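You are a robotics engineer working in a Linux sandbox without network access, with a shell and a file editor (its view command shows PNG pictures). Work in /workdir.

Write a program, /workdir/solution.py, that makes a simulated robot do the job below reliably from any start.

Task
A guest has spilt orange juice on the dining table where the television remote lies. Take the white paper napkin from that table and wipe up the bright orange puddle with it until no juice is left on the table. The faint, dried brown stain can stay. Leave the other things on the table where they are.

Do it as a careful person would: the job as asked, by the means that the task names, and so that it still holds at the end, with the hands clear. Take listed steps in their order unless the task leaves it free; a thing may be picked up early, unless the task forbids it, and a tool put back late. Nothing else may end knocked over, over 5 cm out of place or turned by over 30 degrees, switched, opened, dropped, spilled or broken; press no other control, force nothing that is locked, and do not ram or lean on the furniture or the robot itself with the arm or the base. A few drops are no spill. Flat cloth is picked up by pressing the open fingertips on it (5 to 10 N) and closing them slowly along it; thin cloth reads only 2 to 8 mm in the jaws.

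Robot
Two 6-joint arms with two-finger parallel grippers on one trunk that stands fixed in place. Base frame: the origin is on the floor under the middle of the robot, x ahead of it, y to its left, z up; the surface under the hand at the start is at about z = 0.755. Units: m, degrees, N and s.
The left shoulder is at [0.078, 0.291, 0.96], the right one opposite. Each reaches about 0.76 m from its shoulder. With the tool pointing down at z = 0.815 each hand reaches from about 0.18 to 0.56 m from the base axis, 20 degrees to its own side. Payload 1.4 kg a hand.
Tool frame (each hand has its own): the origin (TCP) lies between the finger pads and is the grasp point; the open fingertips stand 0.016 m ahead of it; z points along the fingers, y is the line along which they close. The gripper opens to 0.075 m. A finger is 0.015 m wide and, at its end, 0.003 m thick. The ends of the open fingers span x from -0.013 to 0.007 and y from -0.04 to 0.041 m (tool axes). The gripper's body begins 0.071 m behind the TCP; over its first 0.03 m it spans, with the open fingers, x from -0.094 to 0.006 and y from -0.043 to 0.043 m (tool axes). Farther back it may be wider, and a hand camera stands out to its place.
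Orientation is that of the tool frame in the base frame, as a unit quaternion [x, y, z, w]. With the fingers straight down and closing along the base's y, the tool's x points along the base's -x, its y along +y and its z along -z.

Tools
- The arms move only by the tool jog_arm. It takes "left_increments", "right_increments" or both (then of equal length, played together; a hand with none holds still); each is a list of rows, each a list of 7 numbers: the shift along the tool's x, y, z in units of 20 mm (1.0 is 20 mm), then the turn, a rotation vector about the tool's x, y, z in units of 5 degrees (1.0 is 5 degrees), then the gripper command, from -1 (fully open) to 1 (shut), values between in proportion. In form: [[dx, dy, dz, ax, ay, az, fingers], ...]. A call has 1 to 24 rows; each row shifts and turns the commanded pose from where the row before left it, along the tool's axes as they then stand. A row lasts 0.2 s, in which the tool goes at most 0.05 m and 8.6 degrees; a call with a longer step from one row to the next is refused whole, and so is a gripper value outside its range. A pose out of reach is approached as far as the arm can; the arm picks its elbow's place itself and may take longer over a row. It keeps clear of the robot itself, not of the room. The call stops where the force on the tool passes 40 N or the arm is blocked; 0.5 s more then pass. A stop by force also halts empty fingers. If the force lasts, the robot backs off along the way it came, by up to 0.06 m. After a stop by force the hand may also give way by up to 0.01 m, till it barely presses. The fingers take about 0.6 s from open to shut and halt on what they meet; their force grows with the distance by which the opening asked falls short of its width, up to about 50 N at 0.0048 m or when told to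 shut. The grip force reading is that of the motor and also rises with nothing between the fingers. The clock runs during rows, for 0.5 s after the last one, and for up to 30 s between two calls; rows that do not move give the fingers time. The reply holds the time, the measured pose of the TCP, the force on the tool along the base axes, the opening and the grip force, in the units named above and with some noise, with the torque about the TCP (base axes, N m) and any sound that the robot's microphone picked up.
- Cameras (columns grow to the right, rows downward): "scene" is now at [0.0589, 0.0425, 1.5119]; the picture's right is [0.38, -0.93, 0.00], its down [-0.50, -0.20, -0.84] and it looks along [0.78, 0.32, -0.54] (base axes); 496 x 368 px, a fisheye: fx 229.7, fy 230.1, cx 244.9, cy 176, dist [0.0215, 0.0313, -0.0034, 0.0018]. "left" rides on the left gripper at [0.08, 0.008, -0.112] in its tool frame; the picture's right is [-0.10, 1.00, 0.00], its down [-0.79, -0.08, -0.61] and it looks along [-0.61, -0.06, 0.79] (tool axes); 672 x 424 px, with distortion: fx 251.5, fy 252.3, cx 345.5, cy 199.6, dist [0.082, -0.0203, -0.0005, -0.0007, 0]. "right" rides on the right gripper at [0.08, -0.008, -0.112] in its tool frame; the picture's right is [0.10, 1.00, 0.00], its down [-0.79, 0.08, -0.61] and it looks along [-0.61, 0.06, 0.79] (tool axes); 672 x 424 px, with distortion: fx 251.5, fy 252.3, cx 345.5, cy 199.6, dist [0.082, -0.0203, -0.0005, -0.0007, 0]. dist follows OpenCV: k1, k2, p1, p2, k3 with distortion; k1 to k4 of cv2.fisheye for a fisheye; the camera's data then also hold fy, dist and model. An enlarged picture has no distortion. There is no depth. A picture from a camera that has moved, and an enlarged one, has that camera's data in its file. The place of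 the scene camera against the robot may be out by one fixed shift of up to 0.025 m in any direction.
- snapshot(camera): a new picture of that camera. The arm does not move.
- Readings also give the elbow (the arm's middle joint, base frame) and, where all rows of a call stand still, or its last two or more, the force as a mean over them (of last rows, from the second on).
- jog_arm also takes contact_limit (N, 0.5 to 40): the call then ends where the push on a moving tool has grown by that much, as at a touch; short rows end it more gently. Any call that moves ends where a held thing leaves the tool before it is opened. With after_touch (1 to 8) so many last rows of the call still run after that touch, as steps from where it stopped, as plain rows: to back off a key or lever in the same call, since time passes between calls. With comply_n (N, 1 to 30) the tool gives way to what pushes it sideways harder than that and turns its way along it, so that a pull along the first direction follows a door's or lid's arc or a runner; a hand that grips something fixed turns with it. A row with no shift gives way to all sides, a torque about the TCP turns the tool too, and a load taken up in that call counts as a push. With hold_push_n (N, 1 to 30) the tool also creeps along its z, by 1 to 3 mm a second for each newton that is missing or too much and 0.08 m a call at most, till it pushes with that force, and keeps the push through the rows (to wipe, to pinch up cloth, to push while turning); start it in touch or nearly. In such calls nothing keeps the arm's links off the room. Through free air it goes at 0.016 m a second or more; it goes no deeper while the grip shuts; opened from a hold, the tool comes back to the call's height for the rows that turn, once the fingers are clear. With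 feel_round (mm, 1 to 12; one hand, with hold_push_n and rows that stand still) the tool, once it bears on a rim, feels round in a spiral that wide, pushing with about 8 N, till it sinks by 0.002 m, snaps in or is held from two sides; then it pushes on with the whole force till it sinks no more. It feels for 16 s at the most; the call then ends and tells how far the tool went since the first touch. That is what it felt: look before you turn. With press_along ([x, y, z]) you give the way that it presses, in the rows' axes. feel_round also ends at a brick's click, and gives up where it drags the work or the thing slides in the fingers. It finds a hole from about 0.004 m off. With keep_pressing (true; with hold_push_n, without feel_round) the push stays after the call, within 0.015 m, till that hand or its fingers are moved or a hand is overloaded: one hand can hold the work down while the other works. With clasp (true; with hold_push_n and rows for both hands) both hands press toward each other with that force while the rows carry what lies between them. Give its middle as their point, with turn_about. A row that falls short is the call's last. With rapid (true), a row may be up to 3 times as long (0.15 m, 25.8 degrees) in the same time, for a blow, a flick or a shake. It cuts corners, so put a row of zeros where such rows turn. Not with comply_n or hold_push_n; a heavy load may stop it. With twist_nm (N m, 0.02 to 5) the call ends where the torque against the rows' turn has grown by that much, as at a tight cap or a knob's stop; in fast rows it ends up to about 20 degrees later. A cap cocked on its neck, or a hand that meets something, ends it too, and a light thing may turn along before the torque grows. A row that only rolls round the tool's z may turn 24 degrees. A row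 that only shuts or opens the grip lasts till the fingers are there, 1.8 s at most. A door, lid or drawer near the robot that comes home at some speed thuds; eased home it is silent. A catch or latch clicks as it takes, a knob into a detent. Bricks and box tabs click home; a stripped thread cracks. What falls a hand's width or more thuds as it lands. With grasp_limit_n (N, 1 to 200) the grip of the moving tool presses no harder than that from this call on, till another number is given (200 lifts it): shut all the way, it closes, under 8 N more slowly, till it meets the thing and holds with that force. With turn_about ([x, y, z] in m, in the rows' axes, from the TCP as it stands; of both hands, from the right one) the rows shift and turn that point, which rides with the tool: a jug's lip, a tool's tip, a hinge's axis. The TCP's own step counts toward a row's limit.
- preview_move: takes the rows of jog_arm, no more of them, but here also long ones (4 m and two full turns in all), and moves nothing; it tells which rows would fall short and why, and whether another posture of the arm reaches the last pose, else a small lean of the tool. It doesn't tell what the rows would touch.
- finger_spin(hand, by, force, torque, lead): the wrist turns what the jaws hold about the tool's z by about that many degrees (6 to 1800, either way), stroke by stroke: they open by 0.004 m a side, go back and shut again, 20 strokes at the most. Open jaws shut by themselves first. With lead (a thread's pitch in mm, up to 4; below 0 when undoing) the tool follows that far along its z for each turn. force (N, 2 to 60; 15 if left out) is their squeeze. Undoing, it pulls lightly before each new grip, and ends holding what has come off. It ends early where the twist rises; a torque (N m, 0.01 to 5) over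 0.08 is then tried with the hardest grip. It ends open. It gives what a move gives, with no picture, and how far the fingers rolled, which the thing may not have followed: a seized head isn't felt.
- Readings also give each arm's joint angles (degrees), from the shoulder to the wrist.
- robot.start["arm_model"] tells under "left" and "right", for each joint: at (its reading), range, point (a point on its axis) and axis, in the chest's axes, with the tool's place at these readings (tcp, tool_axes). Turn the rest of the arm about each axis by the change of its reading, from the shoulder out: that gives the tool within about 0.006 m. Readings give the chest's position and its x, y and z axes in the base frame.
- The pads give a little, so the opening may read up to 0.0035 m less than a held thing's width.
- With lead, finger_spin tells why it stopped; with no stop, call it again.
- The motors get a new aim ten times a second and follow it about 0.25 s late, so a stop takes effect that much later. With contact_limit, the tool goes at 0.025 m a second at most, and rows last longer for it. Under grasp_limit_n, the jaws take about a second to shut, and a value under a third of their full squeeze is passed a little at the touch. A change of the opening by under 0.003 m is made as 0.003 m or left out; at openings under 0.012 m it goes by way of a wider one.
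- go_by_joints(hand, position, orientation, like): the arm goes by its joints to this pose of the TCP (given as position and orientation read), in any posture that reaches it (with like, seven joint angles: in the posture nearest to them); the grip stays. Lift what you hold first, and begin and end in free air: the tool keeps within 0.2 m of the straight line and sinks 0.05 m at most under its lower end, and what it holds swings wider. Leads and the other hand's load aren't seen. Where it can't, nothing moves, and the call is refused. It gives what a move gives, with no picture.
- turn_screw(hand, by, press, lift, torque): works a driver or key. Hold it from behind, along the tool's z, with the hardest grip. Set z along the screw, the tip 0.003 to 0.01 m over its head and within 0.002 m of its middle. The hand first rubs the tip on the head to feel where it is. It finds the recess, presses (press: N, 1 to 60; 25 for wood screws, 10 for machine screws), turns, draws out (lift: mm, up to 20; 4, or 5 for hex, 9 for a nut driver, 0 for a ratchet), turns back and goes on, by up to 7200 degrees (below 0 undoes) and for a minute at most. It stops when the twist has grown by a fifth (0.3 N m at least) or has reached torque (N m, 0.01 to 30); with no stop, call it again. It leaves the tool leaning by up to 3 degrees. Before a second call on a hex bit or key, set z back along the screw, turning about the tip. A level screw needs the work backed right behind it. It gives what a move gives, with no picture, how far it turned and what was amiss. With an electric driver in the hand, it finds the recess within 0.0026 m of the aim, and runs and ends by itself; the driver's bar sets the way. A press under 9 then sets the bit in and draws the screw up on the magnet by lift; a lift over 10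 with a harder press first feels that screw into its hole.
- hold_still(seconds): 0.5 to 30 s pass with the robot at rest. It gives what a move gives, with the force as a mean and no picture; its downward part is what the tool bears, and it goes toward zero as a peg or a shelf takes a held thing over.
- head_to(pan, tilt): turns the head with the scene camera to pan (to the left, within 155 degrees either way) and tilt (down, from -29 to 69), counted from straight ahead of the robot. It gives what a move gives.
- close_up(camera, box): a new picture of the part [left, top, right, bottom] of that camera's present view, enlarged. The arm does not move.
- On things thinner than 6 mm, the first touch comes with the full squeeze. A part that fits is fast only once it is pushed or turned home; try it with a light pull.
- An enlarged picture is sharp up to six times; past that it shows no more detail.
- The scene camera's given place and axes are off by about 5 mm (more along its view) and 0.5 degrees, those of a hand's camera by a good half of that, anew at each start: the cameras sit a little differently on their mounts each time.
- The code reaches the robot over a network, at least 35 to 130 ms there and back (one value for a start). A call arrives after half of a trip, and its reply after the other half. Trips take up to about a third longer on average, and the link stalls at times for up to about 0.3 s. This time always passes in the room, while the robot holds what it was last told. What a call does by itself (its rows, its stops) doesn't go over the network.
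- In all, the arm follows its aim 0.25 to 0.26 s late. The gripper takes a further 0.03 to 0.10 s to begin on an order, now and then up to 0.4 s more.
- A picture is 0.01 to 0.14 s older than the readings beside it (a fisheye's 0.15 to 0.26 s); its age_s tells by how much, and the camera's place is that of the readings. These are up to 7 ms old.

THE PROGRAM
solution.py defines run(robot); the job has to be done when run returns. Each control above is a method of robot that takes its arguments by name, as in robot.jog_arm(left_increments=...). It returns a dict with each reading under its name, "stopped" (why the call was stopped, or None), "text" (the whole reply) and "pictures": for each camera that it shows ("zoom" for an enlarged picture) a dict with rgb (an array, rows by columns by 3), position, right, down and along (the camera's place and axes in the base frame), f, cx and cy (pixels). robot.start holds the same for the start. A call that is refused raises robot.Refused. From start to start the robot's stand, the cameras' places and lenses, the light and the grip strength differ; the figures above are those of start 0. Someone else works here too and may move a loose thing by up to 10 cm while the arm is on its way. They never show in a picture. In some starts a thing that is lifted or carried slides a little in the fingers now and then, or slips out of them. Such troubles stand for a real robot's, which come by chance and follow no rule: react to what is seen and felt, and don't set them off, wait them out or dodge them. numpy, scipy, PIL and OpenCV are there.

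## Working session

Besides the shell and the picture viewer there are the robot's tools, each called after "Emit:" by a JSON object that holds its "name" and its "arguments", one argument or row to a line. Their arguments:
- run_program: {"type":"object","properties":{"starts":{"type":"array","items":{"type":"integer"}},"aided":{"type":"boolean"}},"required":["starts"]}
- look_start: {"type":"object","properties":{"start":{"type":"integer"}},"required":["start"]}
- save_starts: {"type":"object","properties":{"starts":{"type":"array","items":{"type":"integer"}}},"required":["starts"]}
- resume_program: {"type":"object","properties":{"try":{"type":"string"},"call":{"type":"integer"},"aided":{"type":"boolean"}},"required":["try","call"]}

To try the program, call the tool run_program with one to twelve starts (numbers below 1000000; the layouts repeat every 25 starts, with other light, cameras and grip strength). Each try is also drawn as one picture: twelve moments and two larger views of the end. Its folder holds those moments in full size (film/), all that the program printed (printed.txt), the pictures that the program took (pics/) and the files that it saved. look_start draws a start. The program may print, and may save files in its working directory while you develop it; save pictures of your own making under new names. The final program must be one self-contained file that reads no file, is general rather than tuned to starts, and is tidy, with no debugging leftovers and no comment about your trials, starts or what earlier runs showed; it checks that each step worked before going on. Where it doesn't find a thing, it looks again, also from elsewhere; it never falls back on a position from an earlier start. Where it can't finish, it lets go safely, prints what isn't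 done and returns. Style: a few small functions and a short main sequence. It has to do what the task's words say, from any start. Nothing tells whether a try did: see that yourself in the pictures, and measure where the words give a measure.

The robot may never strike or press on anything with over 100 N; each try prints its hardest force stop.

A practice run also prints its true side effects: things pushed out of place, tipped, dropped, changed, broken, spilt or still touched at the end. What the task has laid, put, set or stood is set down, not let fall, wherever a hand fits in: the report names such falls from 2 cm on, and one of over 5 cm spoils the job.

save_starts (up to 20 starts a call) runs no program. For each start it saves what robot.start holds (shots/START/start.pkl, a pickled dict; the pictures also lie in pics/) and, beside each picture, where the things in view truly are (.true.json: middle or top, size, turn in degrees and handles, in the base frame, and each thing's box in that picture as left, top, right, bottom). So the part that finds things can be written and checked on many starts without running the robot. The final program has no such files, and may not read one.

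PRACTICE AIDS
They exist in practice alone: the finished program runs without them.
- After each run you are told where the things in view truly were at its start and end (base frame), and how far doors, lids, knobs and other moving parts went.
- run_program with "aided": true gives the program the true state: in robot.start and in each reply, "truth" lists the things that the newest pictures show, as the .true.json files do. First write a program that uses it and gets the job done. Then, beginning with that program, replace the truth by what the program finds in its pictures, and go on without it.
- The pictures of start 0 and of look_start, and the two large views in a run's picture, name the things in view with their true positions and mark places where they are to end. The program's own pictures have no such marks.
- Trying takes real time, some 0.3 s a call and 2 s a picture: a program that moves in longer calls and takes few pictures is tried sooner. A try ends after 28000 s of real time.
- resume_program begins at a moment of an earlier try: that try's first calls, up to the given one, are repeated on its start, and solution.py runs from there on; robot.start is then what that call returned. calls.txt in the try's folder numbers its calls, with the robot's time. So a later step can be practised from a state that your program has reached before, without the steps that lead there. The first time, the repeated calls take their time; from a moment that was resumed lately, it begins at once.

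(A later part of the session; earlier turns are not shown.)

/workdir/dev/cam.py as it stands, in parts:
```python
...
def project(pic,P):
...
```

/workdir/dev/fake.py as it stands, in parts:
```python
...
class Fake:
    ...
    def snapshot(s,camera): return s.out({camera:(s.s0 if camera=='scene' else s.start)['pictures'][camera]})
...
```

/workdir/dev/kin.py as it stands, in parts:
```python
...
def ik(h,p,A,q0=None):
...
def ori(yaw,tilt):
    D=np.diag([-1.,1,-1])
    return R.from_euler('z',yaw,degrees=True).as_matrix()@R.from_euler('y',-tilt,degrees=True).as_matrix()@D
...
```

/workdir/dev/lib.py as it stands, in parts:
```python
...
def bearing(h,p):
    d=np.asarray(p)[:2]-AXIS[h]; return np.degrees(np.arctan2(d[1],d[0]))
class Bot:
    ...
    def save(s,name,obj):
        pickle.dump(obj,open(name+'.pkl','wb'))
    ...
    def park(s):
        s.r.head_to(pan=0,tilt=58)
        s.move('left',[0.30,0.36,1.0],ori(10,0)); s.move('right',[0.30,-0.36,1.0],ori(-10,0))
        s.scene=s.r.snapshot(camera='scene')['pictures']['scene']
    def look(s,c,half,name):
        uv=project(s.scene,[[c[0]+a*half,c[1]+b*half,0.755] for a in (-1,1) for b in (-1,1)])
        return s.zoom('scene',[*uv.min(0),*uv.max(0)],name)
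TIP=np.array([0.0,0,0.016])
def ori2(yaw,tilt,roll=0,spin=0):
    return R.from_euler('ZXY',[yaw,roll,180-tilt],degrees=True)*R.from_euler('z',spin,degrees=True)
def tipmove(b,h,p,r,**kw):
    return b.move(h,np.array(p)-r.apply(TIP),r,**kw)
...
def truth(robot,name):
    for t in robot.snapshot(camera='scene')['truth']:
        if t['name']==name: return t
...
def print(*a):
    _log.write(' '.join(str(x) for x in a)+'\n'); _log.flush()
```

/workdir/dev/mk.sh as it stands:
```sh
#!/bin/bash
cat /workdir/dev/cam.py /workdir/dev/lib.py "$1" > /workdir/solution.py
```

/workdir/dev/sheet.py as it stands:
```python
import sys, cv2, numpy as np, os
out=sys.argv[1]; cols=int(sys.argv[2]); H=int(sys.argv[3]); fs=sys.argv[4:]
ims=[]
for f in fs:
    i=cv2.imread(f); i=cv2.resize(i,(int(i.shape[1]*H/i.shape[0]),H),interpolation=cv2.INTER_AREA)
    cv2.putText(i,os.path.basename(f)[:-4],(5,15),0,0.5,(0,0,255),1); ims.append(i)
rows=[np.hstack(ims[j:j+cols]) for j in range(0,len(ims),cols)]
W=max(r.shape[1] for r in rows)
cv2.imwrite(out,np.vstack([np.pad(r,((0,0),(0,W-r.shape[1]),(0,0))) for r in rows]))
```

```bash
cd /workdir; cut -c1-190 runs/008_start0/log.txt; python3 dev/sheet.py dev/t.png 5 300 $(ls runs/008_start0/pics/*zoom.png) $(ls runs/008_start0/pics/*left.png | tail -n 5 | head -4)
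```

```text
move     t=48.6 p=[0.5635 0.1594 0.949 ] e=[ 0.6 -2.7 14.2] er=[-0.6 -1.   0.3] F=[-5.4, 1.6, -1.6] mF=None M=[-0.01, 0.02, 0.12] gap=0.0022 gf=32.6 
move     t=49.6 p=[0.494  0.1515 0.9395] e=[-1.7 -2.7  4.7] er=[ 0.2 -0.2  0.2] F=[6.9, -1.8, 0.9] mF=None M=[0.0, 0.06, -0.04] gap=0.0022 gf=33.2 
move     t=51.1 p=[0.4327 0.0417 0.9362] e=[-3.  -2.5  6.4] er=[0.2 0.  0.3] F=[6.8, -3.7, 1.6] mF=None M=[-0.02, 0.09, -0.05] gap=0.0022 gf=32.2 
move     t=53.3 p=[0.4395 0.0327 0.8066] e=[ 3.8 -1.5 16.8] er=[ 0.  -1.4  0.3] F=[-2.1, 3.3, 2.7] mF=None M=[-0.01, 0.1, -0.02] gap=0.0022 gf=32.6 
move     t=55.1 p=[0.4372 0.028  0.773 ] e=[11.5 -6.2 23.2] er=[-0.3 -2.9  0.3] F=[1.0, 1.6, 5.4] mF=None M=[-0.02, 0.05, -0.03] gap=0.0022 gf=32.8 
still    t=56.3 p=[0.4371 0.028  0.773 ] e=[11.4 -6.2 23.2] er=[-0.3 -2.8  0.3] F=[1.0, 0.0, 4.4] mF=[0.74, 0.36, 4.58] M=[-0.05, 0.07, -0.02] gap=0.0022 gf=32.6 
(array([0.43743478, 0.02783359, 0.75553975]), np.float64(0.3769829584189986))
move     t=58.7 p=[ 0.4383 -0.0535  0.7753] e=[12.6  2.3 25.5] er=[-1.5 -2.6  0.1] F=[-5.0, 6.5, 4.5] mF=None M=[-0.07, -0.04, -0.02] gap=0.0022 gf=32.9 
(array([ 0.43880496, -0.05338726,  0.75784342]), np.float64(1.4120586902489554))
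move     t=61.3 p=[ 0.4374 -0.1461  0.7778] e=[11.7 -0.3 28. ] er=[-1.  -2.2  0.1] F=[-1.6, 3.9, 3.4] mF=None M=[0.0, 0.08, -0.02] gap=0.0022 gf=33.1 
(array([ 0.43771114, -0.14601274,  0.76033874]), np.float64(0.9142486776512294))
move     t=62.7 p=[ 0.4262 -0.1437  0.834 ] e=[   0.5    2.1 -100.8] er=[-0.7 -0.7  0.3] F=[1.0, -1.0, -0.4] mF=None M=[0.05, -0.07, 0.02] gap=0.0022 gf=32.7 
      >> left hand out of reach, approached as far as the arm can: row 3 (row 3: the arm can't take that pose from this posture; short by 0.034 m and 0.0 degrees)
move     t=64.9 p=[0.4945 0.151  0.8302] e=[  -1.2   -3.2 -104.6] er=[-0.  -0.1 -0. ] F=[2.0, -0.7, -0.4] mF=None M=[0.09, -0.02, 0.14] gap=0.0022 gf=33.5 
```

View /workdir/dev/t.png

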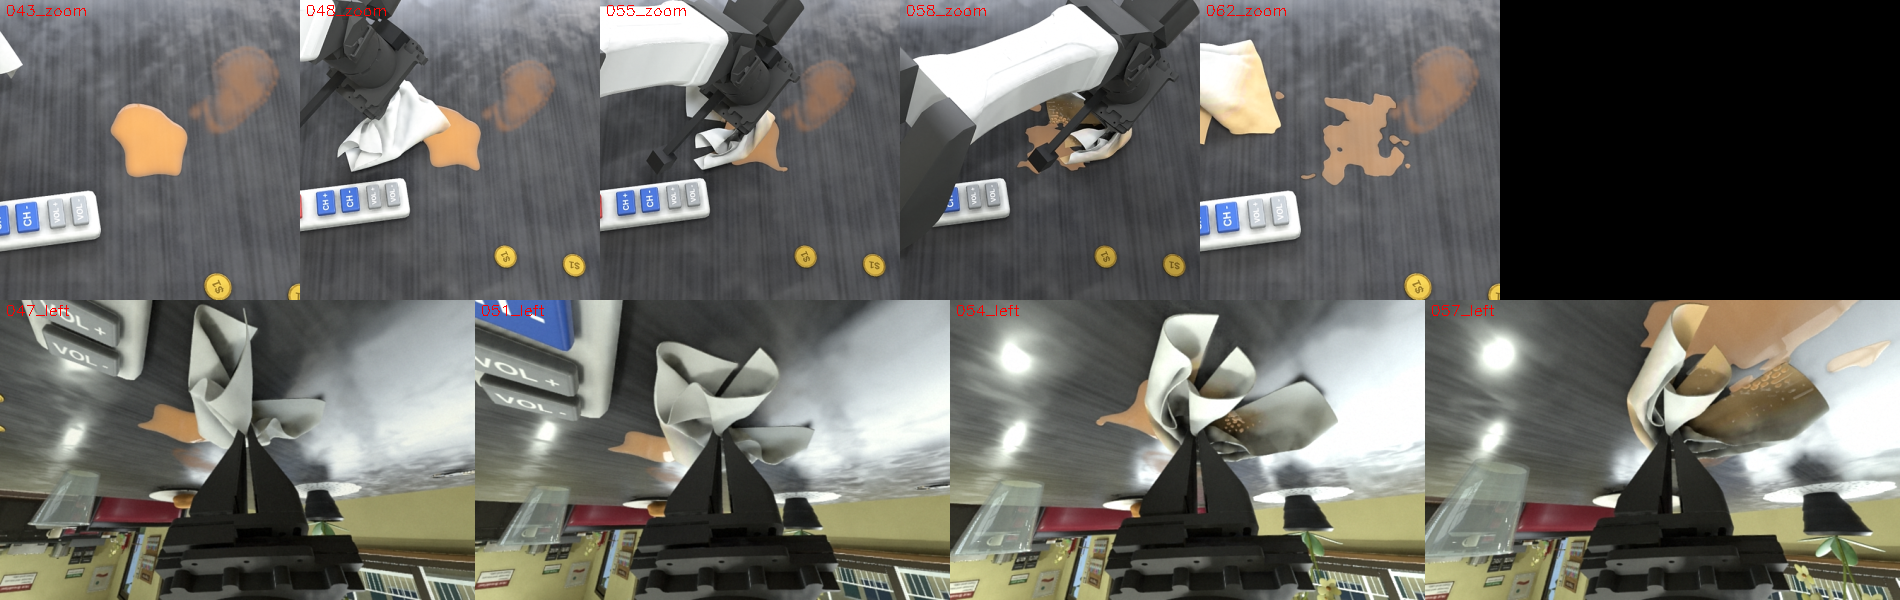

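```bash
cd /workdir; python3 dev/sheet.py dev/t.png 2 600 runs/008_start0/pics/043_zoom.png runs/008_start0/pics/062_zoom.png; cat runs/008_start0/calls.txt | tail -n 24 | tr '\n' ';'
python3 - <<'E'
import sys; sys.path.insert(0,'dev')
from kin import *
for tilt in [0,10,15,20,25,30,35]:
    A=ori(0,tilt); out=[]
    for z in [0.72,0.755,0.80,0.85,0.90,0.95,1.0]:
        best=None;q=None
        for r in np.arange(0.35,0.85,0.005):
            tip=np.array([0.06+r,0.3,z]); q,e=ik('left',tip-0.016*A[:,2],A,q)
            if e<5e-4: best=r
            elif best: break
        out.append(round(best,3) if best else None)
    print(tilt,out)
E
```

```text
30 44.7 s jog_arm;31 44.7 s snapshot;32 47.0 s jog_arm;33 47.0 s snapshot;34 48.6 s jog_arm;35 49.6 s jog_arm;36 49.7 s close_up;37 51.1 s jog_arm;38 53.3 s jog_arm;39 53.4 s snapshot;40 53.5 s close_up;41 55.1 s jog_arm;42 56.3 s jog_arm;43 56.4 s snapshot;44 58.7 s jog_arm;45 58.8 s snapshot;46 58.9 s close_up;47 61.3 s jog_arm;48 61.4 s snapshot;49 61.5 s close_up;50 62.7 s jog_arm;51 64.9 s jog_arm;52 65.0 s close_up;53 65.1 s snapshot;0 [np.float64(0.49), np.float64(0.49), np.float64(0.48), np.float64(0.47), np.float64(0.44), np.float64(0.4), None]
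10 [np.float64(0.535), np.float64(0.535), np.float64(0.525), np.float64(0.515), np.float64(0.495), np.float64(0.465), np.float64(0.42)]
15 [np.float64(0.56), np.float64(0.555), np.float64(0.55), np.float64(0.535), np.float64(0.52), np.float64(0.495), np.float64(0.455)]
20 [np.float64(0.58), np.float64(0.58), np.float64(0.57), np.float64(0.56), np.float64(0.54), np.float64(0.52), np.float64(0.485)]
25 [np.float64(0.605), np.float64(0.6), np.float64(0.595), np.float64(0.585), np.float64(0.565), np.float64(0.545), np.float64(0.515)]
30 [np.float64(0.625), np.float64(0.625), np.float64(0.62), np.float64(0.605), np.float64(0.59), np.float64(0.57), np.float64(0.54)]
35 [np.float64(0.645), np.float64(0.645), np.float64(0.64), np.float64(0.63), np.float64(0.615), np.float64(0.595), np.float64(0.565)]
```

View /workdir/dev/t.png

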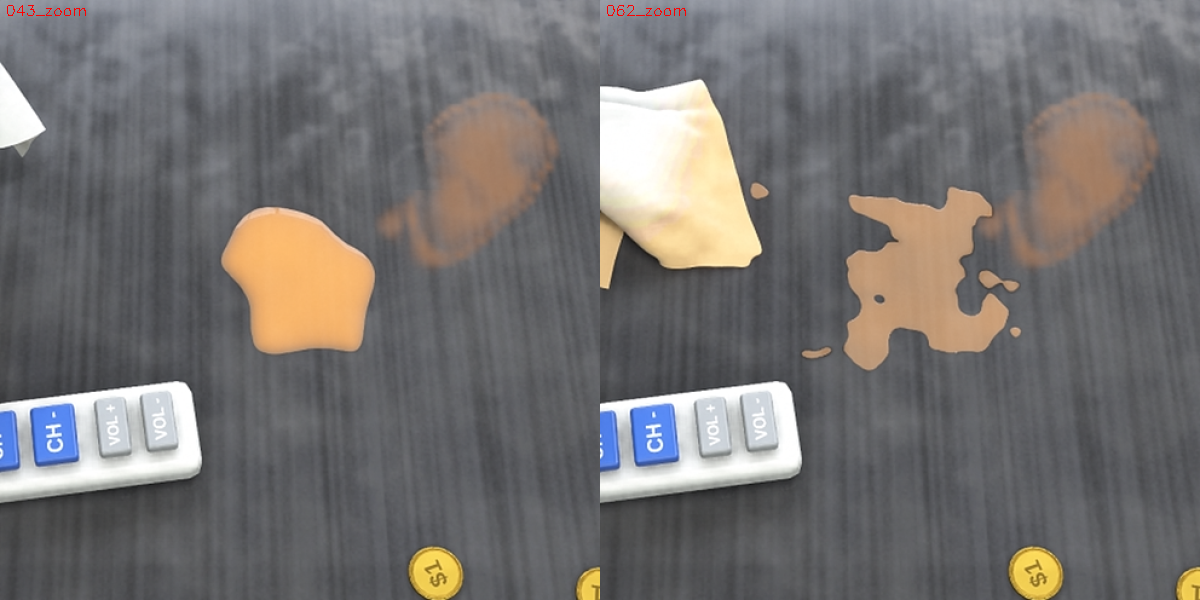

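```bash
cd /workdir; cat > dev/e5.py <<'E'
def run(robot):
    b=Bot(robot); h='left'; b.grip[h]=1
    b.scene=robot.snapshot(camera='scene')['pictures']['scene']
    P=np.array([0.43,-0.06,0.755]); yaw=bearing(h,P); r=ori2(yaw,28)
    def aside():
        p=b.cmd[h][0]+b.cmd[h][1].apply(TIP)
        tipmove(b,h,[p[0],p[1],0.82],r); tipmove(b,h,[0.45,0.0,0.95],r); tipmove(b,h,[0.5,0.18,0.95],r); b.look(P,0.15,'z')
    tipmove(b,h,[0.5,0.15,0.95],r)
    for xs in ([0.0],[0.03,0.015],[-0.015,-0.03]):
        tipmove(b,h,P+[xs[0],0.07,0.16],r)
        tipmove(b,h,P+[xs[0],0.07,0.02],r,step=0.03)
        tipmove(b,h,P+[xs[0],0.07,-0.025],r,step=0.015)
        s=1
        for x in xs:
            if s<0: tipmove(b,h,P+[x,0.07*s,-0.025],r,step=0.01)
            s=-s
            tipmove(b,h,P+[x,0.07*s,-0.025],r,step=0.01); b.look(P,0.15,'w')
        aside()
E
dev/mk.sh dev/e5.py; python3 dev/fake.py >/dev/null
```

```text
FAKE ok 48.800000000000125
```

Emit:
{"name": "resume_program", "arguments": {
  "try": "runs/008_start0",
  "call": 53
}}

```text
start 0: the program ran to its end; ended at 114 s after 35 calls; force stops 0; side effects: left napkin is still touched; picture: runs/009_start0/film.png
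truly, at the start (base frame, m): paper napkin middle [0.651, 0.143, 0.755], its own corners [[0.577, 0.02, 0.755], [0.769, 0.066, 0.755], [0.724, 0.259, 0.757], [0.532, 0.214, 0.755]], 100% lying open; remote power button middle [0.322, 0.134, 0.778], slid to -0.0 (shut 0.0, open 0.003); remote channel up button middle [0.328, 0.095, 0.778], slid to -0.0 (shut 0.0, open 0.003); remote channel down button middle [0.332, 0.066, 0.778], slid to -0.0 (shut 0.0, open 0.003); television remote middle [0.33, 0.08, 0.765], turned 8.0 degrees; remote volume down button middle [0.339, 0.015, 0.778], slid to -0.0 (shut 0.0, open 0.003); dollar coin middle [0.27, -0.12, 0.756], turned 20.0 degrees; remote volume up button middle [0.336, 0.037, 0.778], slid to -0.0 (shut 0.0, open 0.003); dollar coin middle [0.26, -0.2, 0.756], turned 80.0 degrees; plastic juice cup middle [0.35, -0.35, 0.801], turned 0.0 degrees
truly, at the end (base frame, m): paper napkin middle [0.503, 0.179, 0.902], its own corners [[0.47, 0.198, 0.847], [0.528, 0.149, 0.841], [0.514, 0.174, 0.843], [0.465, 0.217, 0.92]], 15% lying open; plastic juice cup middle [0.35, -0.35, 0.801], turned 0.0 degrees; remote power button middle [0.322, 0.134, 0.778], slid to -0.0 (shut 0.0, open 0.003); remote channel up button middle [0.328, 0.095, 0.778], slid to -0.0 (shut 0.0, open 0.003); remote channel down button middle [0.332, 0.066, 0.778], slid to -0.0 (shut 0.0, open 0.003); television remote middle [0.33, 0.08, 0.765], turned 8.0 degrees; remote volume up button middle [0.336, 0.037, 0.778], slid to -0.0 (shut 0.0, open 0.003); dollar coin middle [0.26, -0.2, 0.756], turned 80.0 degrees; remote volume down button middle [0.339, 0.015, 0.778], slid to -0.0 (shut 0.0, open 0.003); dollar coin middle [0.27, -0.12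, 0.756], turned 20.0 degrees; breakfast roll middle [0.6, -0.432, 0.778]; used breakfast plate middle [0.6, -0.43, 0.762], turned 0.0 degrees
truly, parts that move: remote power button slides from 0 (shut) to 3 (open) mm: -0 at the start, -0 to -0 on the way, -0 at the end; remote channel up button slides from 0 (shut) to 3 (open) mm: -0 at the start, -0 to -0 on the way, -0 at the end; remote channel down button slides from 0 (shut) to 3 (open) mm: -0 at the start, -0 to -0 on the way, -0 at the end; remote volume down button slides from 0 (shut) to 3 (open) mm: -0 at the start, -0 to -0 on the way, -0 at the end; remote volume up button slides from 0 (shut) to 3 (open) mm: -0 at the start, -0 to -0 on the way, -0 at the end
```

```bash
cd /workdir; cut -c1-125 runs/009_start0/log.txt | grep -E "0\.7[0-9]* *\] e|>>" ; python3 dev/sheet.py dev/t.png 4 380 $(ls runs/009_start0/pics/*zoom.png | tail -n 8)
```

```text
move     t=71.2 p=[0.4339 0.0082 0.7717] e=[ 9.3 -7.  27.6] er=[-0.1 -3.   0.4] F=[-5.4, 5.0, 9.3] mF=None M=[0.04, 0.06, -0.
move     t=74.8 p=[ 0.4422 -0.1233  0.7754] e=[17.6  1.5 31.3] er=[-1.4 -3.8  0.1] F=[-4.4, 9.5, 5.9] mF=None M=[-0.08, -0.04
move     t=84.0 p=[0.4639 0.0081 0.771 ] e=[ 9.3 -7.1 26.9] er=[-0.1 -3.4  0.6] F=[-0.1, 2.0, 6.9] mF=None M=[-0.01, 0.0, 0.0
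move     t=87.5 p=[ 0.4707 -0.1246  0.7743] e=[16.1  0.2 30.2] er=[-1.2 -4.   0.1] F=[-4.2, 7.1, 4.1] mF=None M=[-0.06, -0.06
move     t=88.6 p=[ 0.4676 -0.128   0.7748] e=[28.  -3.2 30.7] er=[-2.2 -5.9 -0.1] F=[7.3, -2.7, 4.2] mF=None M=[0.0, 0.06, -
move     t=92.2 p=[ 0.458  -0.0093  0.7708] e=[ 18.4 -24.5  26.7] er=[ 1.  -6.9  0.9] F=[3.0, -4.0, 2.4] mF=None M=[-0.03, 0.
move     t=101.2 p=[0.4183 0.0081 0.7715] e=[ 8.7 -7.1 27.4] er=[ 0.1 -3.2  0.4] F=[-1.5, 0.5, 7.9] mF=None M=[0.01, 0.05, 0.
move     t=104.8 p=[ 0.4294 -0.1237  0.7751] e=[19.8  1.1 31. ] er=[-1.4 -4.2  0. ] F=[-3.6, 7.4, 5.2] mF=None M=[-0.08, -0.0
move     t=105.9 p=[ 0.4263 -0.127   0.7758] e=[31.7 -2.2 31.7] er=[-2.5 -5.9 -0.4] F=[7.2, -3.7, 3.9] mF=None M=[0.02, 0.06,
move     t=109.5 p=[ 0.4127 -0.0113  0.7709] e=[ 18.1 -26.5  26.8] er=[ 1.3 -7.4  0.8] F=[2.1, -6.2, 2.1] mF=None M=[0.01, 0.
```

View /workdir/dev/t.png

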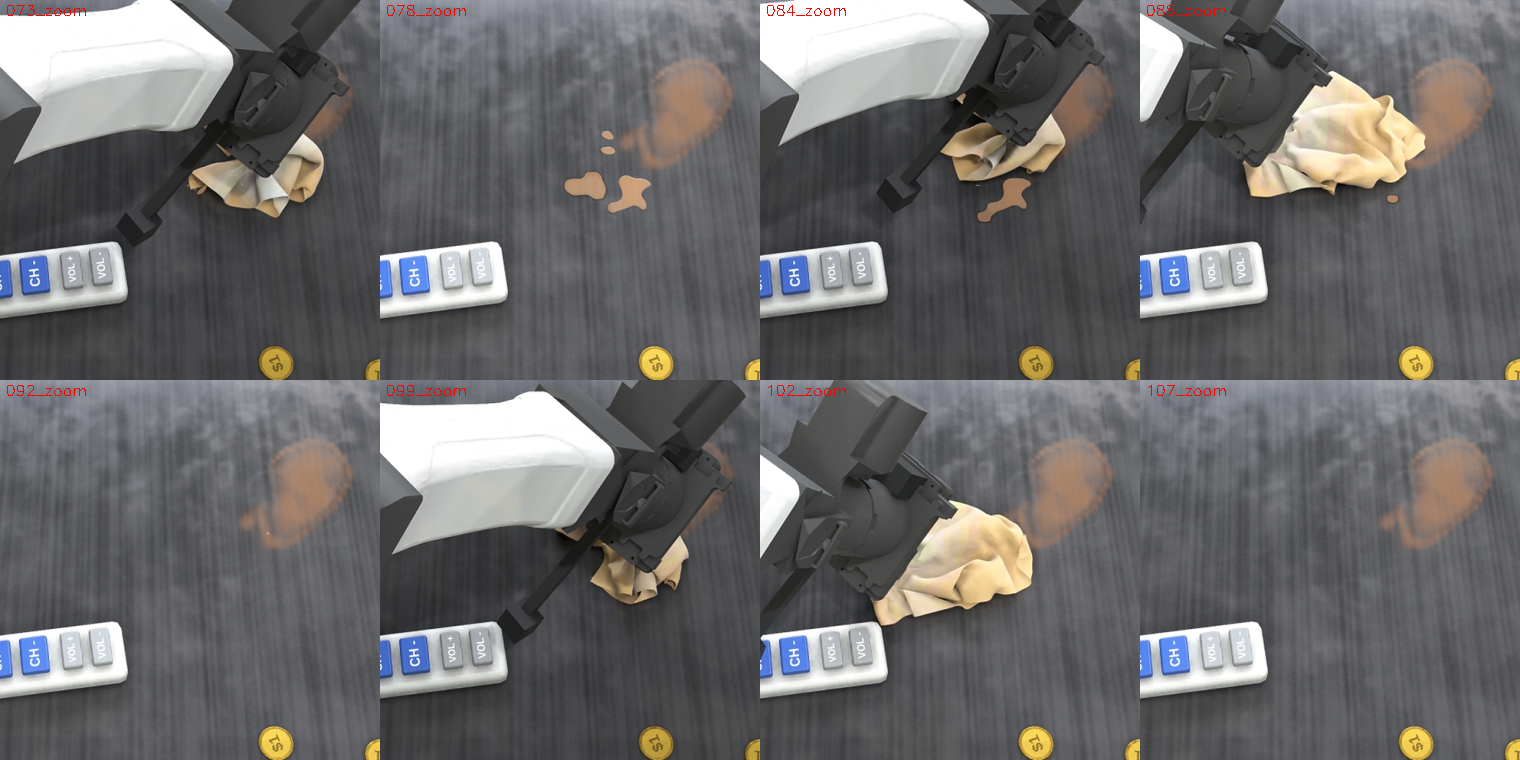

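```bash
cd /workdir; python3 - <<'E'
import sys; sys.path.insert(0,'dev')
from cam import *; import pickle, json
from scipy.optimize import least_squares
for s in list(range(28))+[50,51]:
    d=pickle.load(open(f'shots/{s}/start.pkl','rb')); p=d['pictures']['scene']; es=[]
    for t in json.load(open(f'shots/{s}/pics/000_scene.true.json'))['things']:
        if ('coin' in t['name'] or 'button' in t['name']) and 'box' in t:
            b=t['box']; uv=np.array([b[0]+b[2],b[1]+b[3]])/2; c=np.array(t['centre'])
            es.append(least_squares(lambda e:project(p,c+[e[0],e[1],0])-uv,[0,0]).x)
    print(s,(np.median(es,0)*1000).round(0),end='; ')
E
cat > dev/e6.py <<'E'
def run(robot):
    b=Bot(robot); b.park(); b.save('s',b.scene)
    b.look([0.55,-0.05],0.40,'wide')
    c=truth(robot,'paper napkin')['centre']
    b.look(c,0.2,'nap')
    b.look([0.45,c[1]-0.2],0.18,'pud')
    b.look([0.45,c[1]-0.2],0.18,'pud2')
    b.save('truth',robot.snapshot(camera='scene')['truth'])
    o=robot.preview_move(left_increments=[[-30,0,0,0,0,0,-1]]); print(o)
    o=robot.preview_move(left_increments=[[-1,0,0,0,0,0,-1]]); print(o)
E
dev/mk.sh dev/e6.py
```

```text
0 [-8. -1.]; 1 [-12.  -6.]; 2 [-7. -1.]; 3 [-14.   9.]; 4 [18. -5.]; 5 [ 4. -1.]; 6 [16.  7.]; 7 [-9.  3.]; 8 [17. -8.]; 9 [14. -1.]; 10 [-8. -5.]; 11 [15.  0.]; 12 [ 4. -7.]; 13 [-4.  4.]; 14 [1. 7.]; 15 [-5. -1.]; 16 [ 10. -12.]; 17 [20. -3.]; 18 [  7. -11.]; 19 [-6. -6.]; 20 [-13.  10.]; 21 [ 4. 10.]; 22 [ 5. -1.]; 23 [  6. -17.]; 24 [  4. -10.]; 25 [ 6. -8.]; 26 [-1.  5.]; 27 [ -9. -10.]; 50 [  5. -10.]; 51 [14.  7.]; 
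```

Emit:
{"name": "run_program", "arguments": {
  "starts": [12,23,50,11,19,6,24,4],
  "aided": true
}}

```text
start 12: the program ran to its end; ended at 5 s after 12 calls; force stops 0; side effects: none; picture: runs/010_start12/film.png
truly, at the start (base frame, m): paper napkin middle [0.651, 0.143, 0.755], its own corners [[0.577, 0.02, 0.755], [0.769, 0.066, 0.755], [0.724, 0.259, 0.757], [0.532, 0.214, 0.755]], 100% lying open; remote power button middle [0.322, 0.134, 0.778], slid to -0.0 (shut 0.0, open 0.003); remote channel up button middle [0.328, 0.095, 0.778], slid to -0.0 (shut 0.0, open 0.003); remote channel down button middle [0.332, 0.066, 0.778], slid to -0.0 (shut 0.0, open 0.003); television remote middle [0.33, 0.08, 0.765], turned 8.0 degrees; dollar coin middle [0.27, -0.12, 0.756], turned 20.0 degrees; remote volume up button middle [0.336, 0.037, 0.778], slid to -0.0 (shut 0.0, open 0.003); dollar coin middle [0.26, -0.2, 0.756], turned 80.0 degrees; remote volume down button middle [0.339, 0.015, 0.778], slid to -0.0 (shut 0.0, open 0.003); plastic juice cup middle [0.35, -0.35, 0.801], turned 0.0 degrees; breakfast roll middle [0.6, -0.432, 0.778]; used breakfast plate middle [0.6, -0.43, 0.762], turned 0.0 degrees
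truly, at the end (base frame, m): paper napkin middle [0.651, 0.143, 0.755], its own corners [[0.577, 0.02, 0.755], [0.769, 0.066, 0.755], [0.724, 0.259, 0.757], [0.532, 0.214, 0.755]], 100% lying open; plastic juice cup middle [0.35, -0.35, 0.801], turned 0.0 degrees; dollar coin middle [0.26, -0.2, 0.756], turned 80.0 degrees; remote power button middle [0.322, 0.134, 0.778], slid to -0.0 (shut 0.0, open 0.003); remote channel up button middle [0.328, 0.095, 0.778], slid to -0.0 (shut 0.0, open 0.003); dollar coin middle [0.27, -0.12, 0.756], turned 20.0 degrees; television remote middle [0.33, 0.08, 0.765], turned 8.0 degrees; remote channel down button middle [0.332, 0.066, 0.778], slid to -0.0 (shut 0.0, open 0.003); breakfast roll middle [0.6, -0.432, 0.778]; remote volume up button middle [0.336, 0.037, 0.778], slid to -0.0 (shut 0.0, open 0.003); used breakfast plate middle [0.6, -0.43, 0.762], turned 0.0 degrees; remote volume down button middle [0.339, 0.015, 0.778], slid to -0.0 (shut 0.0, open 0.003)
truly, parts that move: remote power button slides from 0 (shut) to 3 (open) mm: -0 at the start, -0 to -0 on the way, -0 at the end; remote channel up button slides from 0 (shut) to 3 (open) mm: -0 at the start, -0 to -0 on the way, -0 at the end; remote channel down button slides from 0 (shut) to 3 (open) mm: -0 at the start, -0 to -0 on the way, -0 at the end; remote volume up button slides from 0 (shut) to 3 (open) mm: -0 at the start, -0 to -0 on the way, -0 at the end; remote volume down button slides from 0 (shut) to 3 (open) mm: -0 at the start, -0 to -0 on the way, -0 at the end

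start 23: the program ran to its end; ended at 6 s after 12 calls; force stops 0; side effects: none; picture: runs/010_start23/film.png
truly, at the start (base frame, m): paper napkin middle [0.651, 0.093, 0.755], its own corners [[0.577, -0.03, 0.755], [0.769, 0.016, 0.755], [0.724, 0.209, 0.757], [0.532, 0.164, 0.755]], 100% lying open; remote volume down button middle [0.339, -0.035, 0.778], slid to -0.0 (shut 0.0, open 0.003); remote volume up button middle [0.336, -0.013, 0.778], slid to -0.0 (shut 0.0, open 0.003); dollar coin middle [0.27, -0.17, 0.756], turned 20.0 degrees; remote channel down button middle [0.332, 0.016, 0.778], slid to -0.0 (shut 0.0, open 0.003); remote power button middle [0.322, 0.084, 0.778], slid to -0.0 (shut 0.0, open 0.003); remote channel up button middle [0.328, 0.045, 0.778], slid to -0.0 (shut 0.0, open 0.003); television remote middle [0.33, 0.03, 0.765], turned 8.0 degrees; dollar coin middle [0.26, -0.25, 0.756], turned 80.0 degrees; plastic juice cup middle [0.35, -0.4, 0.801], turned 0.0 degrees
truly, at the end (base frame, m): paper napkin middle [0.651, 0.093, 0.755], its own corners [[0.577, -0.03, 0.755], [0.769, 0.016, 0.755], [0.724, 0.209, 0.757], [0.532, 0.164, 0.755]], 100% lying open; plastic juice cup middle [0.35, -0.4, 0.801], turned 0.0 degrees; dollar coin middle [0.26, -0.25, 0.756], turned 80.0 degrees; dollar coin middle [0.27, -0.17, 0.756], turned 20.0 degrees; remote power button middle [0.322, 0.084, 0.778], slid to -0.0 (shut 0.0, open 0.003); remote channel up button middle [0.328, 0.045, 0.778], slid to -0.0 (shut 0.0, open 0.003); breakfast roll middle [0.6, -0.482, 0.778]; remote volume down button middle [0.339, -0.035, 0.778], slid to -0.0 (shut 0.0, open 0.003); used breakfast plate middle [0.6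, -0.48, 0.762], turned 0.0 degrees; television remote middle [0.33, 0.03, 0.765], turned 8.0 degrees; remote channel down button middle [0.332, 0.016, 0.778], slid to -0.0 (shut 0.0, open 0.003); remote volume up button middle [0.336, -0.013, 0.778], slid to -0.0 (shut 0.0, open 0.003)
truly, parts that move: remote volume down button slides from 0 (shut) to 3 (open) mm: -0 at the start, -0 to -0 on the way, -0 at the end; remote volume up button slides from 0 (shut) to 3 (open) mm: -0 at the start, -0 to -0 on the way, -0 at the end; remote channel down button slides from 0 (shut) to 3 (open) mm: -0 at the start, -0 to -0 on the way, -0 at the end; remote power button slides from 0 (shut) to 3 (open) mm: -0 at the start, -0 to -0 on the way, -0 at the end; remote channel up button slides from 0 (shut) to 3 (open) mm: -0 at the start, -0 to -0 on the way, -0 at the end

start 50: the program ran to its end; ended at 5 s after 12 calls; force stops 0; side effects: none; picture: runs/010_start50/film.png
truly, at the start (base frame, m): paper napkin middle [0.651, 0.143, 0.755], its own corners [[0.577, 0.02, 0.755], [0.769, 0.066, 0.755], [0.724, 0.259, 0.757], [0.532, 0.214, 0.755]], 100% lying open; remote power button middle [0.322, 0.134, 0.778], slid to -0.0 (shut 0.0, open 0.003); remote channel up button middle [0.328, 0.095, 0.778], slid to -0.0 (shut 0.0, open 0.003); remote channel down button middle [0.332, 0.066, 0.778], slid to -0.0 (shut 0.0, open 0.003); television remote middle [0.33, 0.08, 0.765], turned 8.0 degrees; remote volume up button middle [0.336, 0.037, 0.778], slid to -0.0 (shut 0.0, open 0.003); dollar coin middle [0.27, -0.12, 0.756], turned 20.0 degrees; remote volume down button middle [0.339, 0.015, 0.778], slid to -0.0 (shut 0.0, open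 0.003); dollar coin middle [0.26, -0.2, 0.756], turned 80.0 degrees; plastic juice cup middle [0.35, -0.35, 0.801], turned 0.0 degrees
truly, at the end (base frame, m): paper napkin middle [0.651, 0.143, 0.755], its own corners [[0.577, 0.02, 0.755], [0.769, 0.066, 0.755], [0.724, 0.259, 0.757], [0.532, 0.214, 0.755]], 100% lying open; plastic juice cup middle [0.35, -0.35, 0.801], turned 0.0 degrees; dollar coin middle [0.26, -0.2, 0.756], turned 80.0 degrees; remote power button middle [0.322, 0.134, 0.778], slid to -0.0 (shut 0.0, open 0.003); dollar coin middle [0.27, -0.12, 0.756], turned 20.0 degrees; remote channel up button middle [0.328, 0.095, 0.778], slid to -0.0 (shut 0.0, open 0.003); television remote middle [0.33, 0.08, 0.765], turned 8.0 degrees; remote channel down button middle [0.332, 0.066, 0.778], slid to -0.0 (shut 0.0, open 0.003); breakfast roll middle [0.6, -0.432, 0.778]; used breakfast plate middle [0.6, -0.43, 0.762], turned 0.0 degrees; remote volume up button middle [0.336, 0.037, 0.778], slid to -0.0 (shut 0.0, open 0.003); remote volume down button middle [0.339, 0.015, 0.778], slid to -0.0 (shut 0.0, open 0.003)
truly, parts that move: remote power button slides from 0 (shut) to 3 (open) mm: -0 at the start, -0 to -0 on the way, -0 at the end; remote channel up button slides from 0 (shut) to 3 (open) mm: -0 at the start, -0 to -0 on the way, -0 at the end; remote channel down button slides from 0 (shut) to 3 (open) mm: -0 at the start, -0 to -0 on the way, -0 at the end; remote volume up button slides from 0 (shut) to 3 (open) mm: -0 at the start, -0 to -0 on the way, -0 at the end; remote volume down button slides from 0 (shut) to 3 (open) mm: -0 at the start, -0 to -0 on the way, -0 at the end

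start 11: the program ran to its end; ended at 6 s after 12 calls; force stops 0; side effects: none; picture: runs/010_start11/film.png
truly, at the start (base frame, m): paper napkin middle [0.651, 0.093, 0.755], its own corners [[0.577, -0.03, 0.755], [0.769, 0.016, 0.755], [0.724, 0.209, 0.757], [0.532, 0.164, 0.755]], 100% lying open; remote power button middle [0.322, 0.084, 0.778], slid to -0.0 (shut 0.0, open 0.003); remote channel up button middle [0.328, 0.045, 0.778], slid to -0.0 (shut 0.0, open 0.003); remote channel down button middle [0.332, 0.016, 0.778], slid to -0.0 (shut 0.0, open 0.003); dollar coin middle [0.27, -0.17, 0.756], turned 20.0 degrees; remote volume down button middle [0.339, -0.035, 0.778], slid to -0.0 (shut 0.0, open 0.003); television remote middle [0.33, 0.03, 0.765], turned 8.0 degrees; remote volume up button middle [0.336, -0.013, 0.778], slid to -0.0 (shut 0.0, open 0.003); dollar coin middle [0.26, -0.25, 0.756], turned 80.0 degrees; plastic juice cup middle [0.35, -0.4, 0.801], turned 0.0 degrees
truly, at the end (base frame, m): paper napkin middle [0.651, 0.093, 0.755], its own corners [[0.577, -0.03, 0.755], [0.769, 0.016, 0.755], [0.724, 0.209, 0.757], [0.532, 0.164, 0.755]], 100% lying open; plastic juice cup middle [0.35, -0.4, 0.801], turned 0.0 degrees; dollar coin middle [0.26, -0.25, 0.756], turned 80.0 degrees; dollar coin middle [0.27, -0.17, 0.756], turned 20.0 degrees; remote power button middle [0.322, 0.084, 0.778], slid to -0.0 (shut 0.0, open 0.003); remote channel up button middle [0.328, 0.045, 0.778], slid to -0.0 (shut 0.0, open 0.003); remote volume down button middle [0.339, -0.035, 0.778], slid to -0.0 (shut 0.0, open 0.003); breakfast roll middle [0.6, -0.482, 0.778]; television remote middle [0.33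, 0.03, 0.765], turned 8.0 degrees; used breakfast plate middle [0.6, -0.48, 0.762], turned 0.0 degrees; remote channel down button middle [0.332, 0.016, 0.778], slid to -0.0 (shut 0.0, open 0.003); remote volume up button middle [0.336, -0.013, 0.778], slid to -0.0 (shut 0.0, open 0.003)
truly, parts that move: remote power button slides from 0 (shut) to 3 (open) mm: -0 at the start, -0 to -0 on the way, -0 at the end; remote channel up button slides from 0 (shut) to 3 (open) mm: -0 at the start, -0 to -0 on the way, -0 at the end; remote channel down button slides from 0 (shut) to 3 (open) mm: -0 at the start, -0 to -0 on the way, -0 at the end; remote volume down button slides from 0 (shut) to 3 (open) mm: -0 at the start, -0 to -0 on the way, -0 at the end; remote volume up button slides from 0 (shut) to 3 (open) mm: -0 at the start, -0 to -0 on the way, -0 at the end

start 19: the program ran to its end; ended at 6 s after 12 calls; force stops 0; side effects: none; picture: runs/010_start19/film.png
truly, at the start (base frame, m): paper napkin middle [0.651, 0.093, 0.755], its own corners [[0.577, -0.03, 0.755], [0.769, 0.016, 0.755], [0.724, 0.209, 0.757], [0.532, 0.164, 0.755]], 100% lying open; remote volume down button middle [0.339, -0.035, 0.778], slid to -0.0 (shut 0.0, open 0.003); dollar coin middle [0.27, -0.17, 0.756], turned 20.0 degrees; remote volume up button middle [0.336, -0.013, 0.778], slid to -0.0 (shut 0.0, open 0.003); remote power button middle [0.322, 0.084, 0.778], slid to -0.0 (shut 0.0, open 0.003); remote channel up button middle [0.328, 0.045, 0.778], slid to -0.0 (shut 0.0, open 0.003); remote channel down button middle [0.332, 0.016, 0.778], slid to -0.0 (shut 0.0, open 0.003); dollar coin middle [0.26, -0.25, 0.756], turned 80.0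 degrees; television remote middle [0.33, 0.03, 0.765], turned 8.0 degrees; plastic juice cup middle [0.35, -0.4, 0.801], turned 0.0 degrees
truly, at the end (base frame, m): paper napkin middle [0.651, 0.093, 0.755], its own corners [[0.577, -0.03, 0.755], [0.769, 0.016, 0.755], [0.724, 0.209, 0.757], [0.532, 0.164, 0.755]], 100% lying open; plastic juice cup middle [0.35, -0.4, 0.801], turned 0.0 degrees; dollar coin middle [0.26, -0.25, 0.756], turned 80.0 degrees; dollar coin middle [0.27, -0.17, 0.756], turned 20.0 degrees; remote power button middle [0.322, 0.084, 0.778], slid to -0.0 (shut 0.0, open 0.003); remote channel up button middle [0.328, 0.045, 0.778], slid to -0.0 (shut 0.0, open 0.003); breakfast roll middle [0.6, -0.482, 0.778]; remote volume down button middle [0.339, -0.035, 0.778], slid to -0.0 (shut 0.0, open 0.003); used breakfast plate middle [0.6, -0.48, 0.762], turned 0.0 degrees; television remote middle [0.33, 0.03, 0.765], turned 8.0 degrees; remote channel down button middle [0.332, 0.016, 0.778], slid to -0.0 (shut 0.0, open 0.003); remote volume up button middle [0.336, -0.013, 0.778], slid to -0.0 (shut 0.0, open 0.003)
truly, parts that move: remote volume down button slides from 0 (shut) to 3 (open) mm: -0 at the start, -0 to -0 on the way, -0 at the end; remote volume up button slides from 0 (shut) to 3 (open) mm: -0 at the start, -0 to -0 on the way, -0 at the end; remote power button slides from 0 (shut) to 3 (open) mm: -0 at the start, -0 to -0 on the way, -0 at the end; remote channel up button slides from 0 (shut) to 3 (open) mm: -0 at the start, -0 to -0 on the way, -0 at the end; remote channel down button slides from 0 (shut) to 3 (open) mm: -0 at the start, -0 to -0 on the way, -0 at the end

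start 6: the program ran to its end; ended at 5 s after 12 calls; force stops 0; side effects: none; picture: runs/010_start6/film.png
truly, at the start (base frame, m): paper napkin middle [0.651, 0.143, 0.755], its own corners [[0.577, 0.02, 0.755], [0.769, 0.066, 0.755], [0.724, 0.259, 0.757], [0.532, 0.214, 0.755]], 100% lying open; remote power button middle [0.322, 0.134, 0.778], slid to -0.0 (shut 0.0, open 0.003); remote channel up button middle [0.328, 0.095, 0.778], slid to -0.0 (shut 0.0, open 0.003); remote channel down button middle [0.332, 0.066, 0.778], slid to -0.0 (shut 0.0, open 0.003); dollar coin middle [0.27, -0.12, 0.756], turned 20.0 degrees; television remote middle [0.33, 0.08, 0.765], turned 8.0 degrees; remote volume down button middle [0.339, 0.015, 0.778], slid to -0.0 (shut 0.0, open 0.003); dollar coin middle [0.26, -0.2, 0.756], turned 80.0 degrees; remote volume up button middle [0.336, 0.037, 0.778], slid to -0.0 (shut 0.0, open 0.003); plastic juice cup middle [0.35, -0.35, 0.801], turned 0.0 degrees
truly, at the end (base frame, m): paper napkin middle [0.651, 0.143, 0.755], its own corners [[0.577, 0.02, 0.755], [0.769, 0.066, 0.755], [0.724, 0.259, 0.757], [0.532, 0.214, 0.755]], 100% lying open; plastic juice cup middle [0.35, -0.35, 0.801], turned 0.0 degrees; dollar coin middle [0.26, -0.2, 0.756], turned 80.0 degrees; remote power button middle [0.322, 0.134, 0.778], slid to -0.0 (shut 0.0, open 0.003); remote channel up button middle [0.328, 0.095, 0.778], slid to -0.0 (shut 0.0, open 0.003); dollar coin middle [0.27, -0.12, 0.756], turned 20.0 degrees; television remote middle [0.33, 0.08, 0.765], turned 8.0 degrees; remote channel down button middle [0.332, 0.066, 0.778], slid to -0.0 (shut 0.0, open 0.003); breakfast roll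 middle [0.6, -0.432, 0.778]; remote volume up button middle [0.336, 0.037, 0.778], slid to -0.0 (shut 0.0, open 0.003); used breakfast plate middle [0.6, -0.43, 0.762], turned 0.0 degrees; remote volume down button middle [0.339, 0.015, 0.778], slid to -0.0 (shut 0.0, open 0.003)
truly, parts that move: remote power button slides from 0 (shut) to 3 (open) mm: -0 at the start, -0 to -0 on the way, -0 at the end; remote channel up button slides from 0 (shut) to 3 (open) mm: -0 at the start, -0 to -0 on the way, -0 at the end; remote channel down button slides from 0 (shut) to 3 (open) mm: -0 at the start, -0 to -0 on the way, -0 at the end; remote volume down button slides from 0 (shut) to 3 (open) mm: -0 at the start, -0 to -0 on the way, -0 at the end; remote volume up button slides from 0 (shut) to 3 (open) mm: -0 at the start, -0 to -0 on the way, -0 at the end

start 24: the program ran to its end; ended at 6 s after 12 calls; force stops 0; side effects: none; picture: runs/010_start24/film.png
truly, at the start (base frame, m): paper napkin middle [0.651, 0.093, 0.755], its own corners [[0.577, -0.03, 0.755], [0.769, 0.016, 0.755], [0.724, 0.209, 0.757], [0.532, 0.164, 0.755]], 100% lying open; remote power button middle [0.322, 0.084, 0.778], slid to -0.0 (shut 0.0, open 0.003); remote channel up button middle [0.328, 0.045, 0.778], slid to -0.0 (shut 0.0, open 0.003); remote channel down button middle [0.332, 0.016, 0.778], slid to -0.0 (shut 0.0, open 0.003); television remote middle [0.33, 0.03, 0.765], turned 8.0 degrees; remote volume up button middle [0.336, -0.013, 0.778], slid to -0.0 (shut 0.0, open 0.003); remote volume down button middle [0.339, -0.035, 0.778], slid to -0.0 (shut 0.0, open 0.003); dollar coin middle [0.27, -0.17, 0.756], turned 20.0 degrees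; dollar coin middle [0.26, -0.25, 0.756], turned 80.0 degrees; plastic juice cup middle [0.35, -0.4, 0.801], turned 0.0 degrees
truly, at the end (base frame, m): paper napkin middle [0.651, 0.093, 0.755], its own corners [[0.577, -0.03, 0.755], [0.769, 0.016, 0.755], [0.724, 0.209, 0.757], [0.532, 0.164, 0.755]], 100% lying open; plastic juice cup middle [0.35, -0.4, 0.801], turned 0.0 degrees; dollar coin middle [0.26, -0.25, 0.756], turned 80.0 degrees; dollar coin middle [0.27, -0.17, 0.756], turned 20.0 degrees; remote power button middle [0.322, 0.084, 0.778], slid to -0.0 (shut 0.0, open 0.003); remote channel up button middle [0.328, 0.045, 0.778], slid to -0.0 (shut 0.0, open 0.003); breakfast roll middle [0.6, -0.482, 0.778]; remote volume down button middle [0.339, -0.035, 0.778], slid to -0.0 (shut 0.0, open 0.003); used breakfast plate middle [0.6, -0.48, 0.762], turned 0.0 degrees; television remote middle [0.33, 0.03, 0.765], turned 8.0 degrees; remote channel down button middle [0.332, 0.016, 0.778], slid to -0.0 (shut 0.0, open 0.003); remote volume up button middle [0.336, -0.013, 0.778], slid to -0.0 (shut 0.0, open 0.003)
truly, parts that move: remote power button slides from 0 (shut) to 3 (open) mm: -0 at the start, -0 to -0 on the way, -0 at the end; remote channel up button slides from 0 (shut) to 3 (open) mm: -0 at the start, -0 to -0 on the way, -0 at the end; remote channel down button slides from 0 (shut) to 3 (open) mm: -0 at the start, -0 to -0 on the way, -0 at the end; remote volume up button slides from 0 (shut) to 3 (open) mm: -0 at the start, -0 to -0 on the way, -0 at the end; remote volume down button slides from 0 (shut) to 3 (open) mm: -0 at the start, -0 to -0 on the way, -0 at the end

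start 4: the program ran to its end; ended at 6 s after 12 calls; force stops 0; side effects: none; picture: runs/010_start4/film.png
truly, at the start (base frame, m): paper napkin middle [0.651, 0.043, 0.755], its own corners [[0.577, -0.08, 0.755], [0.769, -0.034, 0.755], [0.724, 0.159, 0.757], [0.532, 0.114, 0.755]], 100% lying open; remote volume down button middle [0.339, -0.085, 0.778], slid to -0.0 (shut 0.0, open 0.003); dollar coin middle [0.27, -0.22, 0.756], turned 20.0 degrees; remote volume up button middle [0.336, -0.063, 0.778], slid to -0.0 (shut 0.0, open 0.003); remote power button middle [0.322, 0.034, 0.778], slid to -0.0 (shut 0.0, open 0.003); remote channel up button middle [0.328, -0.005, 0.778], slid to -0.0 (shut 0.0, open 0.003); remote channel down button middle [0.332, -0.034, 0.778], slid to -0.0 (shut 0.0, open 0.003); dollar coin middle [0.26, -0.3, 0.756], turned 80.0 degrees; television remote middle [0.33, -0.02, 0.765], turned 8.0 degrees; plastic juice cup middle [0.35, -0.45, 0.801], turned 0.0 degrees
truly, at the end (base frame, m): paper napkin middle [0.651, 0.043, 0.755], its own corners [[0.577, -0.08, 0.755], [0.769, -0.034, 0.755], [0.724, 0.159, 0.757], [0.532, 0.114, 0.755]], 100% lying open; plastic juice cup middle [0.35, -0.45, 0.801], turned 0.0 degrees; dollar coin middle [0.26, -0.3, 0.756], turned 80.0 degrees; dollar coin middle [0.27, -0.22, 0.756], turned 20.0 degrees; remote volume down button middle [0.339, -0.085, 0.778], slid to -0.0 (shut 0.0, open 0.003); remote volume up button middle [0.336, -0.063, 0.778], slid to -0.0 (shut 0.0, open 0.003); remote channel down button middle [0.332, -0.034, 0.778], slid to -0.0 (shut 0.0, open 0.003); remote power button middle [0.322, 0.034, 0.778], slid to -0.0 (shut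 0.0, open 0.003); breakfast roll middle [0.6, -0.532, 0.778]; television remote middle [0.33, -0.02, 0.765], turned 8.0 degrees; remote channel up button middle [0.328, -0.005, 0.778], slid to -0.0 (shut 0.0, open 0.003); used breakfast plate middle [0.6, -0.53, 0.762], turned 0.0 degrees
truly, parts that move: remote volume down button slides from 0 (shut) to 3 (open) mm: -0 at the start, -0 to -0 on the way, -0 at the end; remote volume up button slides from 0 (shut) to 3 (open) mm: -0 at the start, -0 to -0 on the way, -0 at the end; remote power button slides from 0 (shut) to 3 (open) mm: -0 at the start, -0 to -0 on the way, -0 at the end; remote channel up button slides from 0 (shut) to 3 (open) mm: -0 at the start, -0 to -0 on the way, -0 at the end; remote channel down button slides from 0 (shut) to 3 (open) mm: -0 at the start, -0 to -0 on the way, -0 at the end
```

```bash
cd /workdir; tail -n 2 runs/010_start4/log.txt | cut -c1-600; python3 - <<'E'
import pickle, cv2, numpy as np
rows=[]
for n in ['wide','nap']:
    rows.append(np.hstack([cv2.resize(pickle.load(open(f'runs/010_start{s}/{n}.pkl','rb'))['pictures']['zoom']['rgb'],(230,230),interpolation=cv2.INTER_AREA) for s in [12,23,50,11,19,6,24,4]]))
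cv2.imwrite('dev/t.png',np.vstack(rows)[...,::-1])
E
```

```text
{'stopped': None, 'text': 'left hand would fall short: row 1 (row 1: joint 4 at its end (1 is at the shoulder); short by 0.492 m and 0.0 degrees; no clear posture reaches the last pose from here)', 'left hand would fall short': 'row 1 (row 1: joint 4 at its end (1 is at the shoulder); short by 0.492 m and 0.0 degrees; no clear posture reaches the last pose from here)', 'truth': [{'name': 'paper napkin', 'centre': [0.651, 0.043, 0.755], 'corners': [[0.724, 0.159, 0.757], [0.532, 0.114, 0.755], [0.577, -0.08, 0.755], [0.769, -0.034, 0.755]], 'top_z': 0.757, 'own_corners': [[0.577, -0.08, 0.755],
{'stopped': None, 'text': 'every row is in reach', 'every row is in reach': '', 'truth': [{'name': 'paper napkin', 'centre': [0.651, 0.043, 0.755], 'corners': [[0.724, 0.159, 0.757], [0.532, 0.114, 0.755], [0.577, -0.08, 0.755], [0.769, -0.034, 0.755]], 'top_z': 0.757, 'own_corners': [[0.577, -0.08, 0.755], [0.769, -0.034, 0.755], [0.724, 0.159, 0.757], [0.532, 0.114, 0.755]], 'lies_open': 1.0}, {'name': 'plastic juice cup', 'centre': [0.35, -0.45, 0.801], 'size': [0.074, 0.07, 0.092], 'yaw': 0.0, 'tilt': 0, 'foot_top_z': [0.755, 0.847]}, {'name': 'dollar coin', 'centre': [0.26, -0.3, 0.756], 
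```

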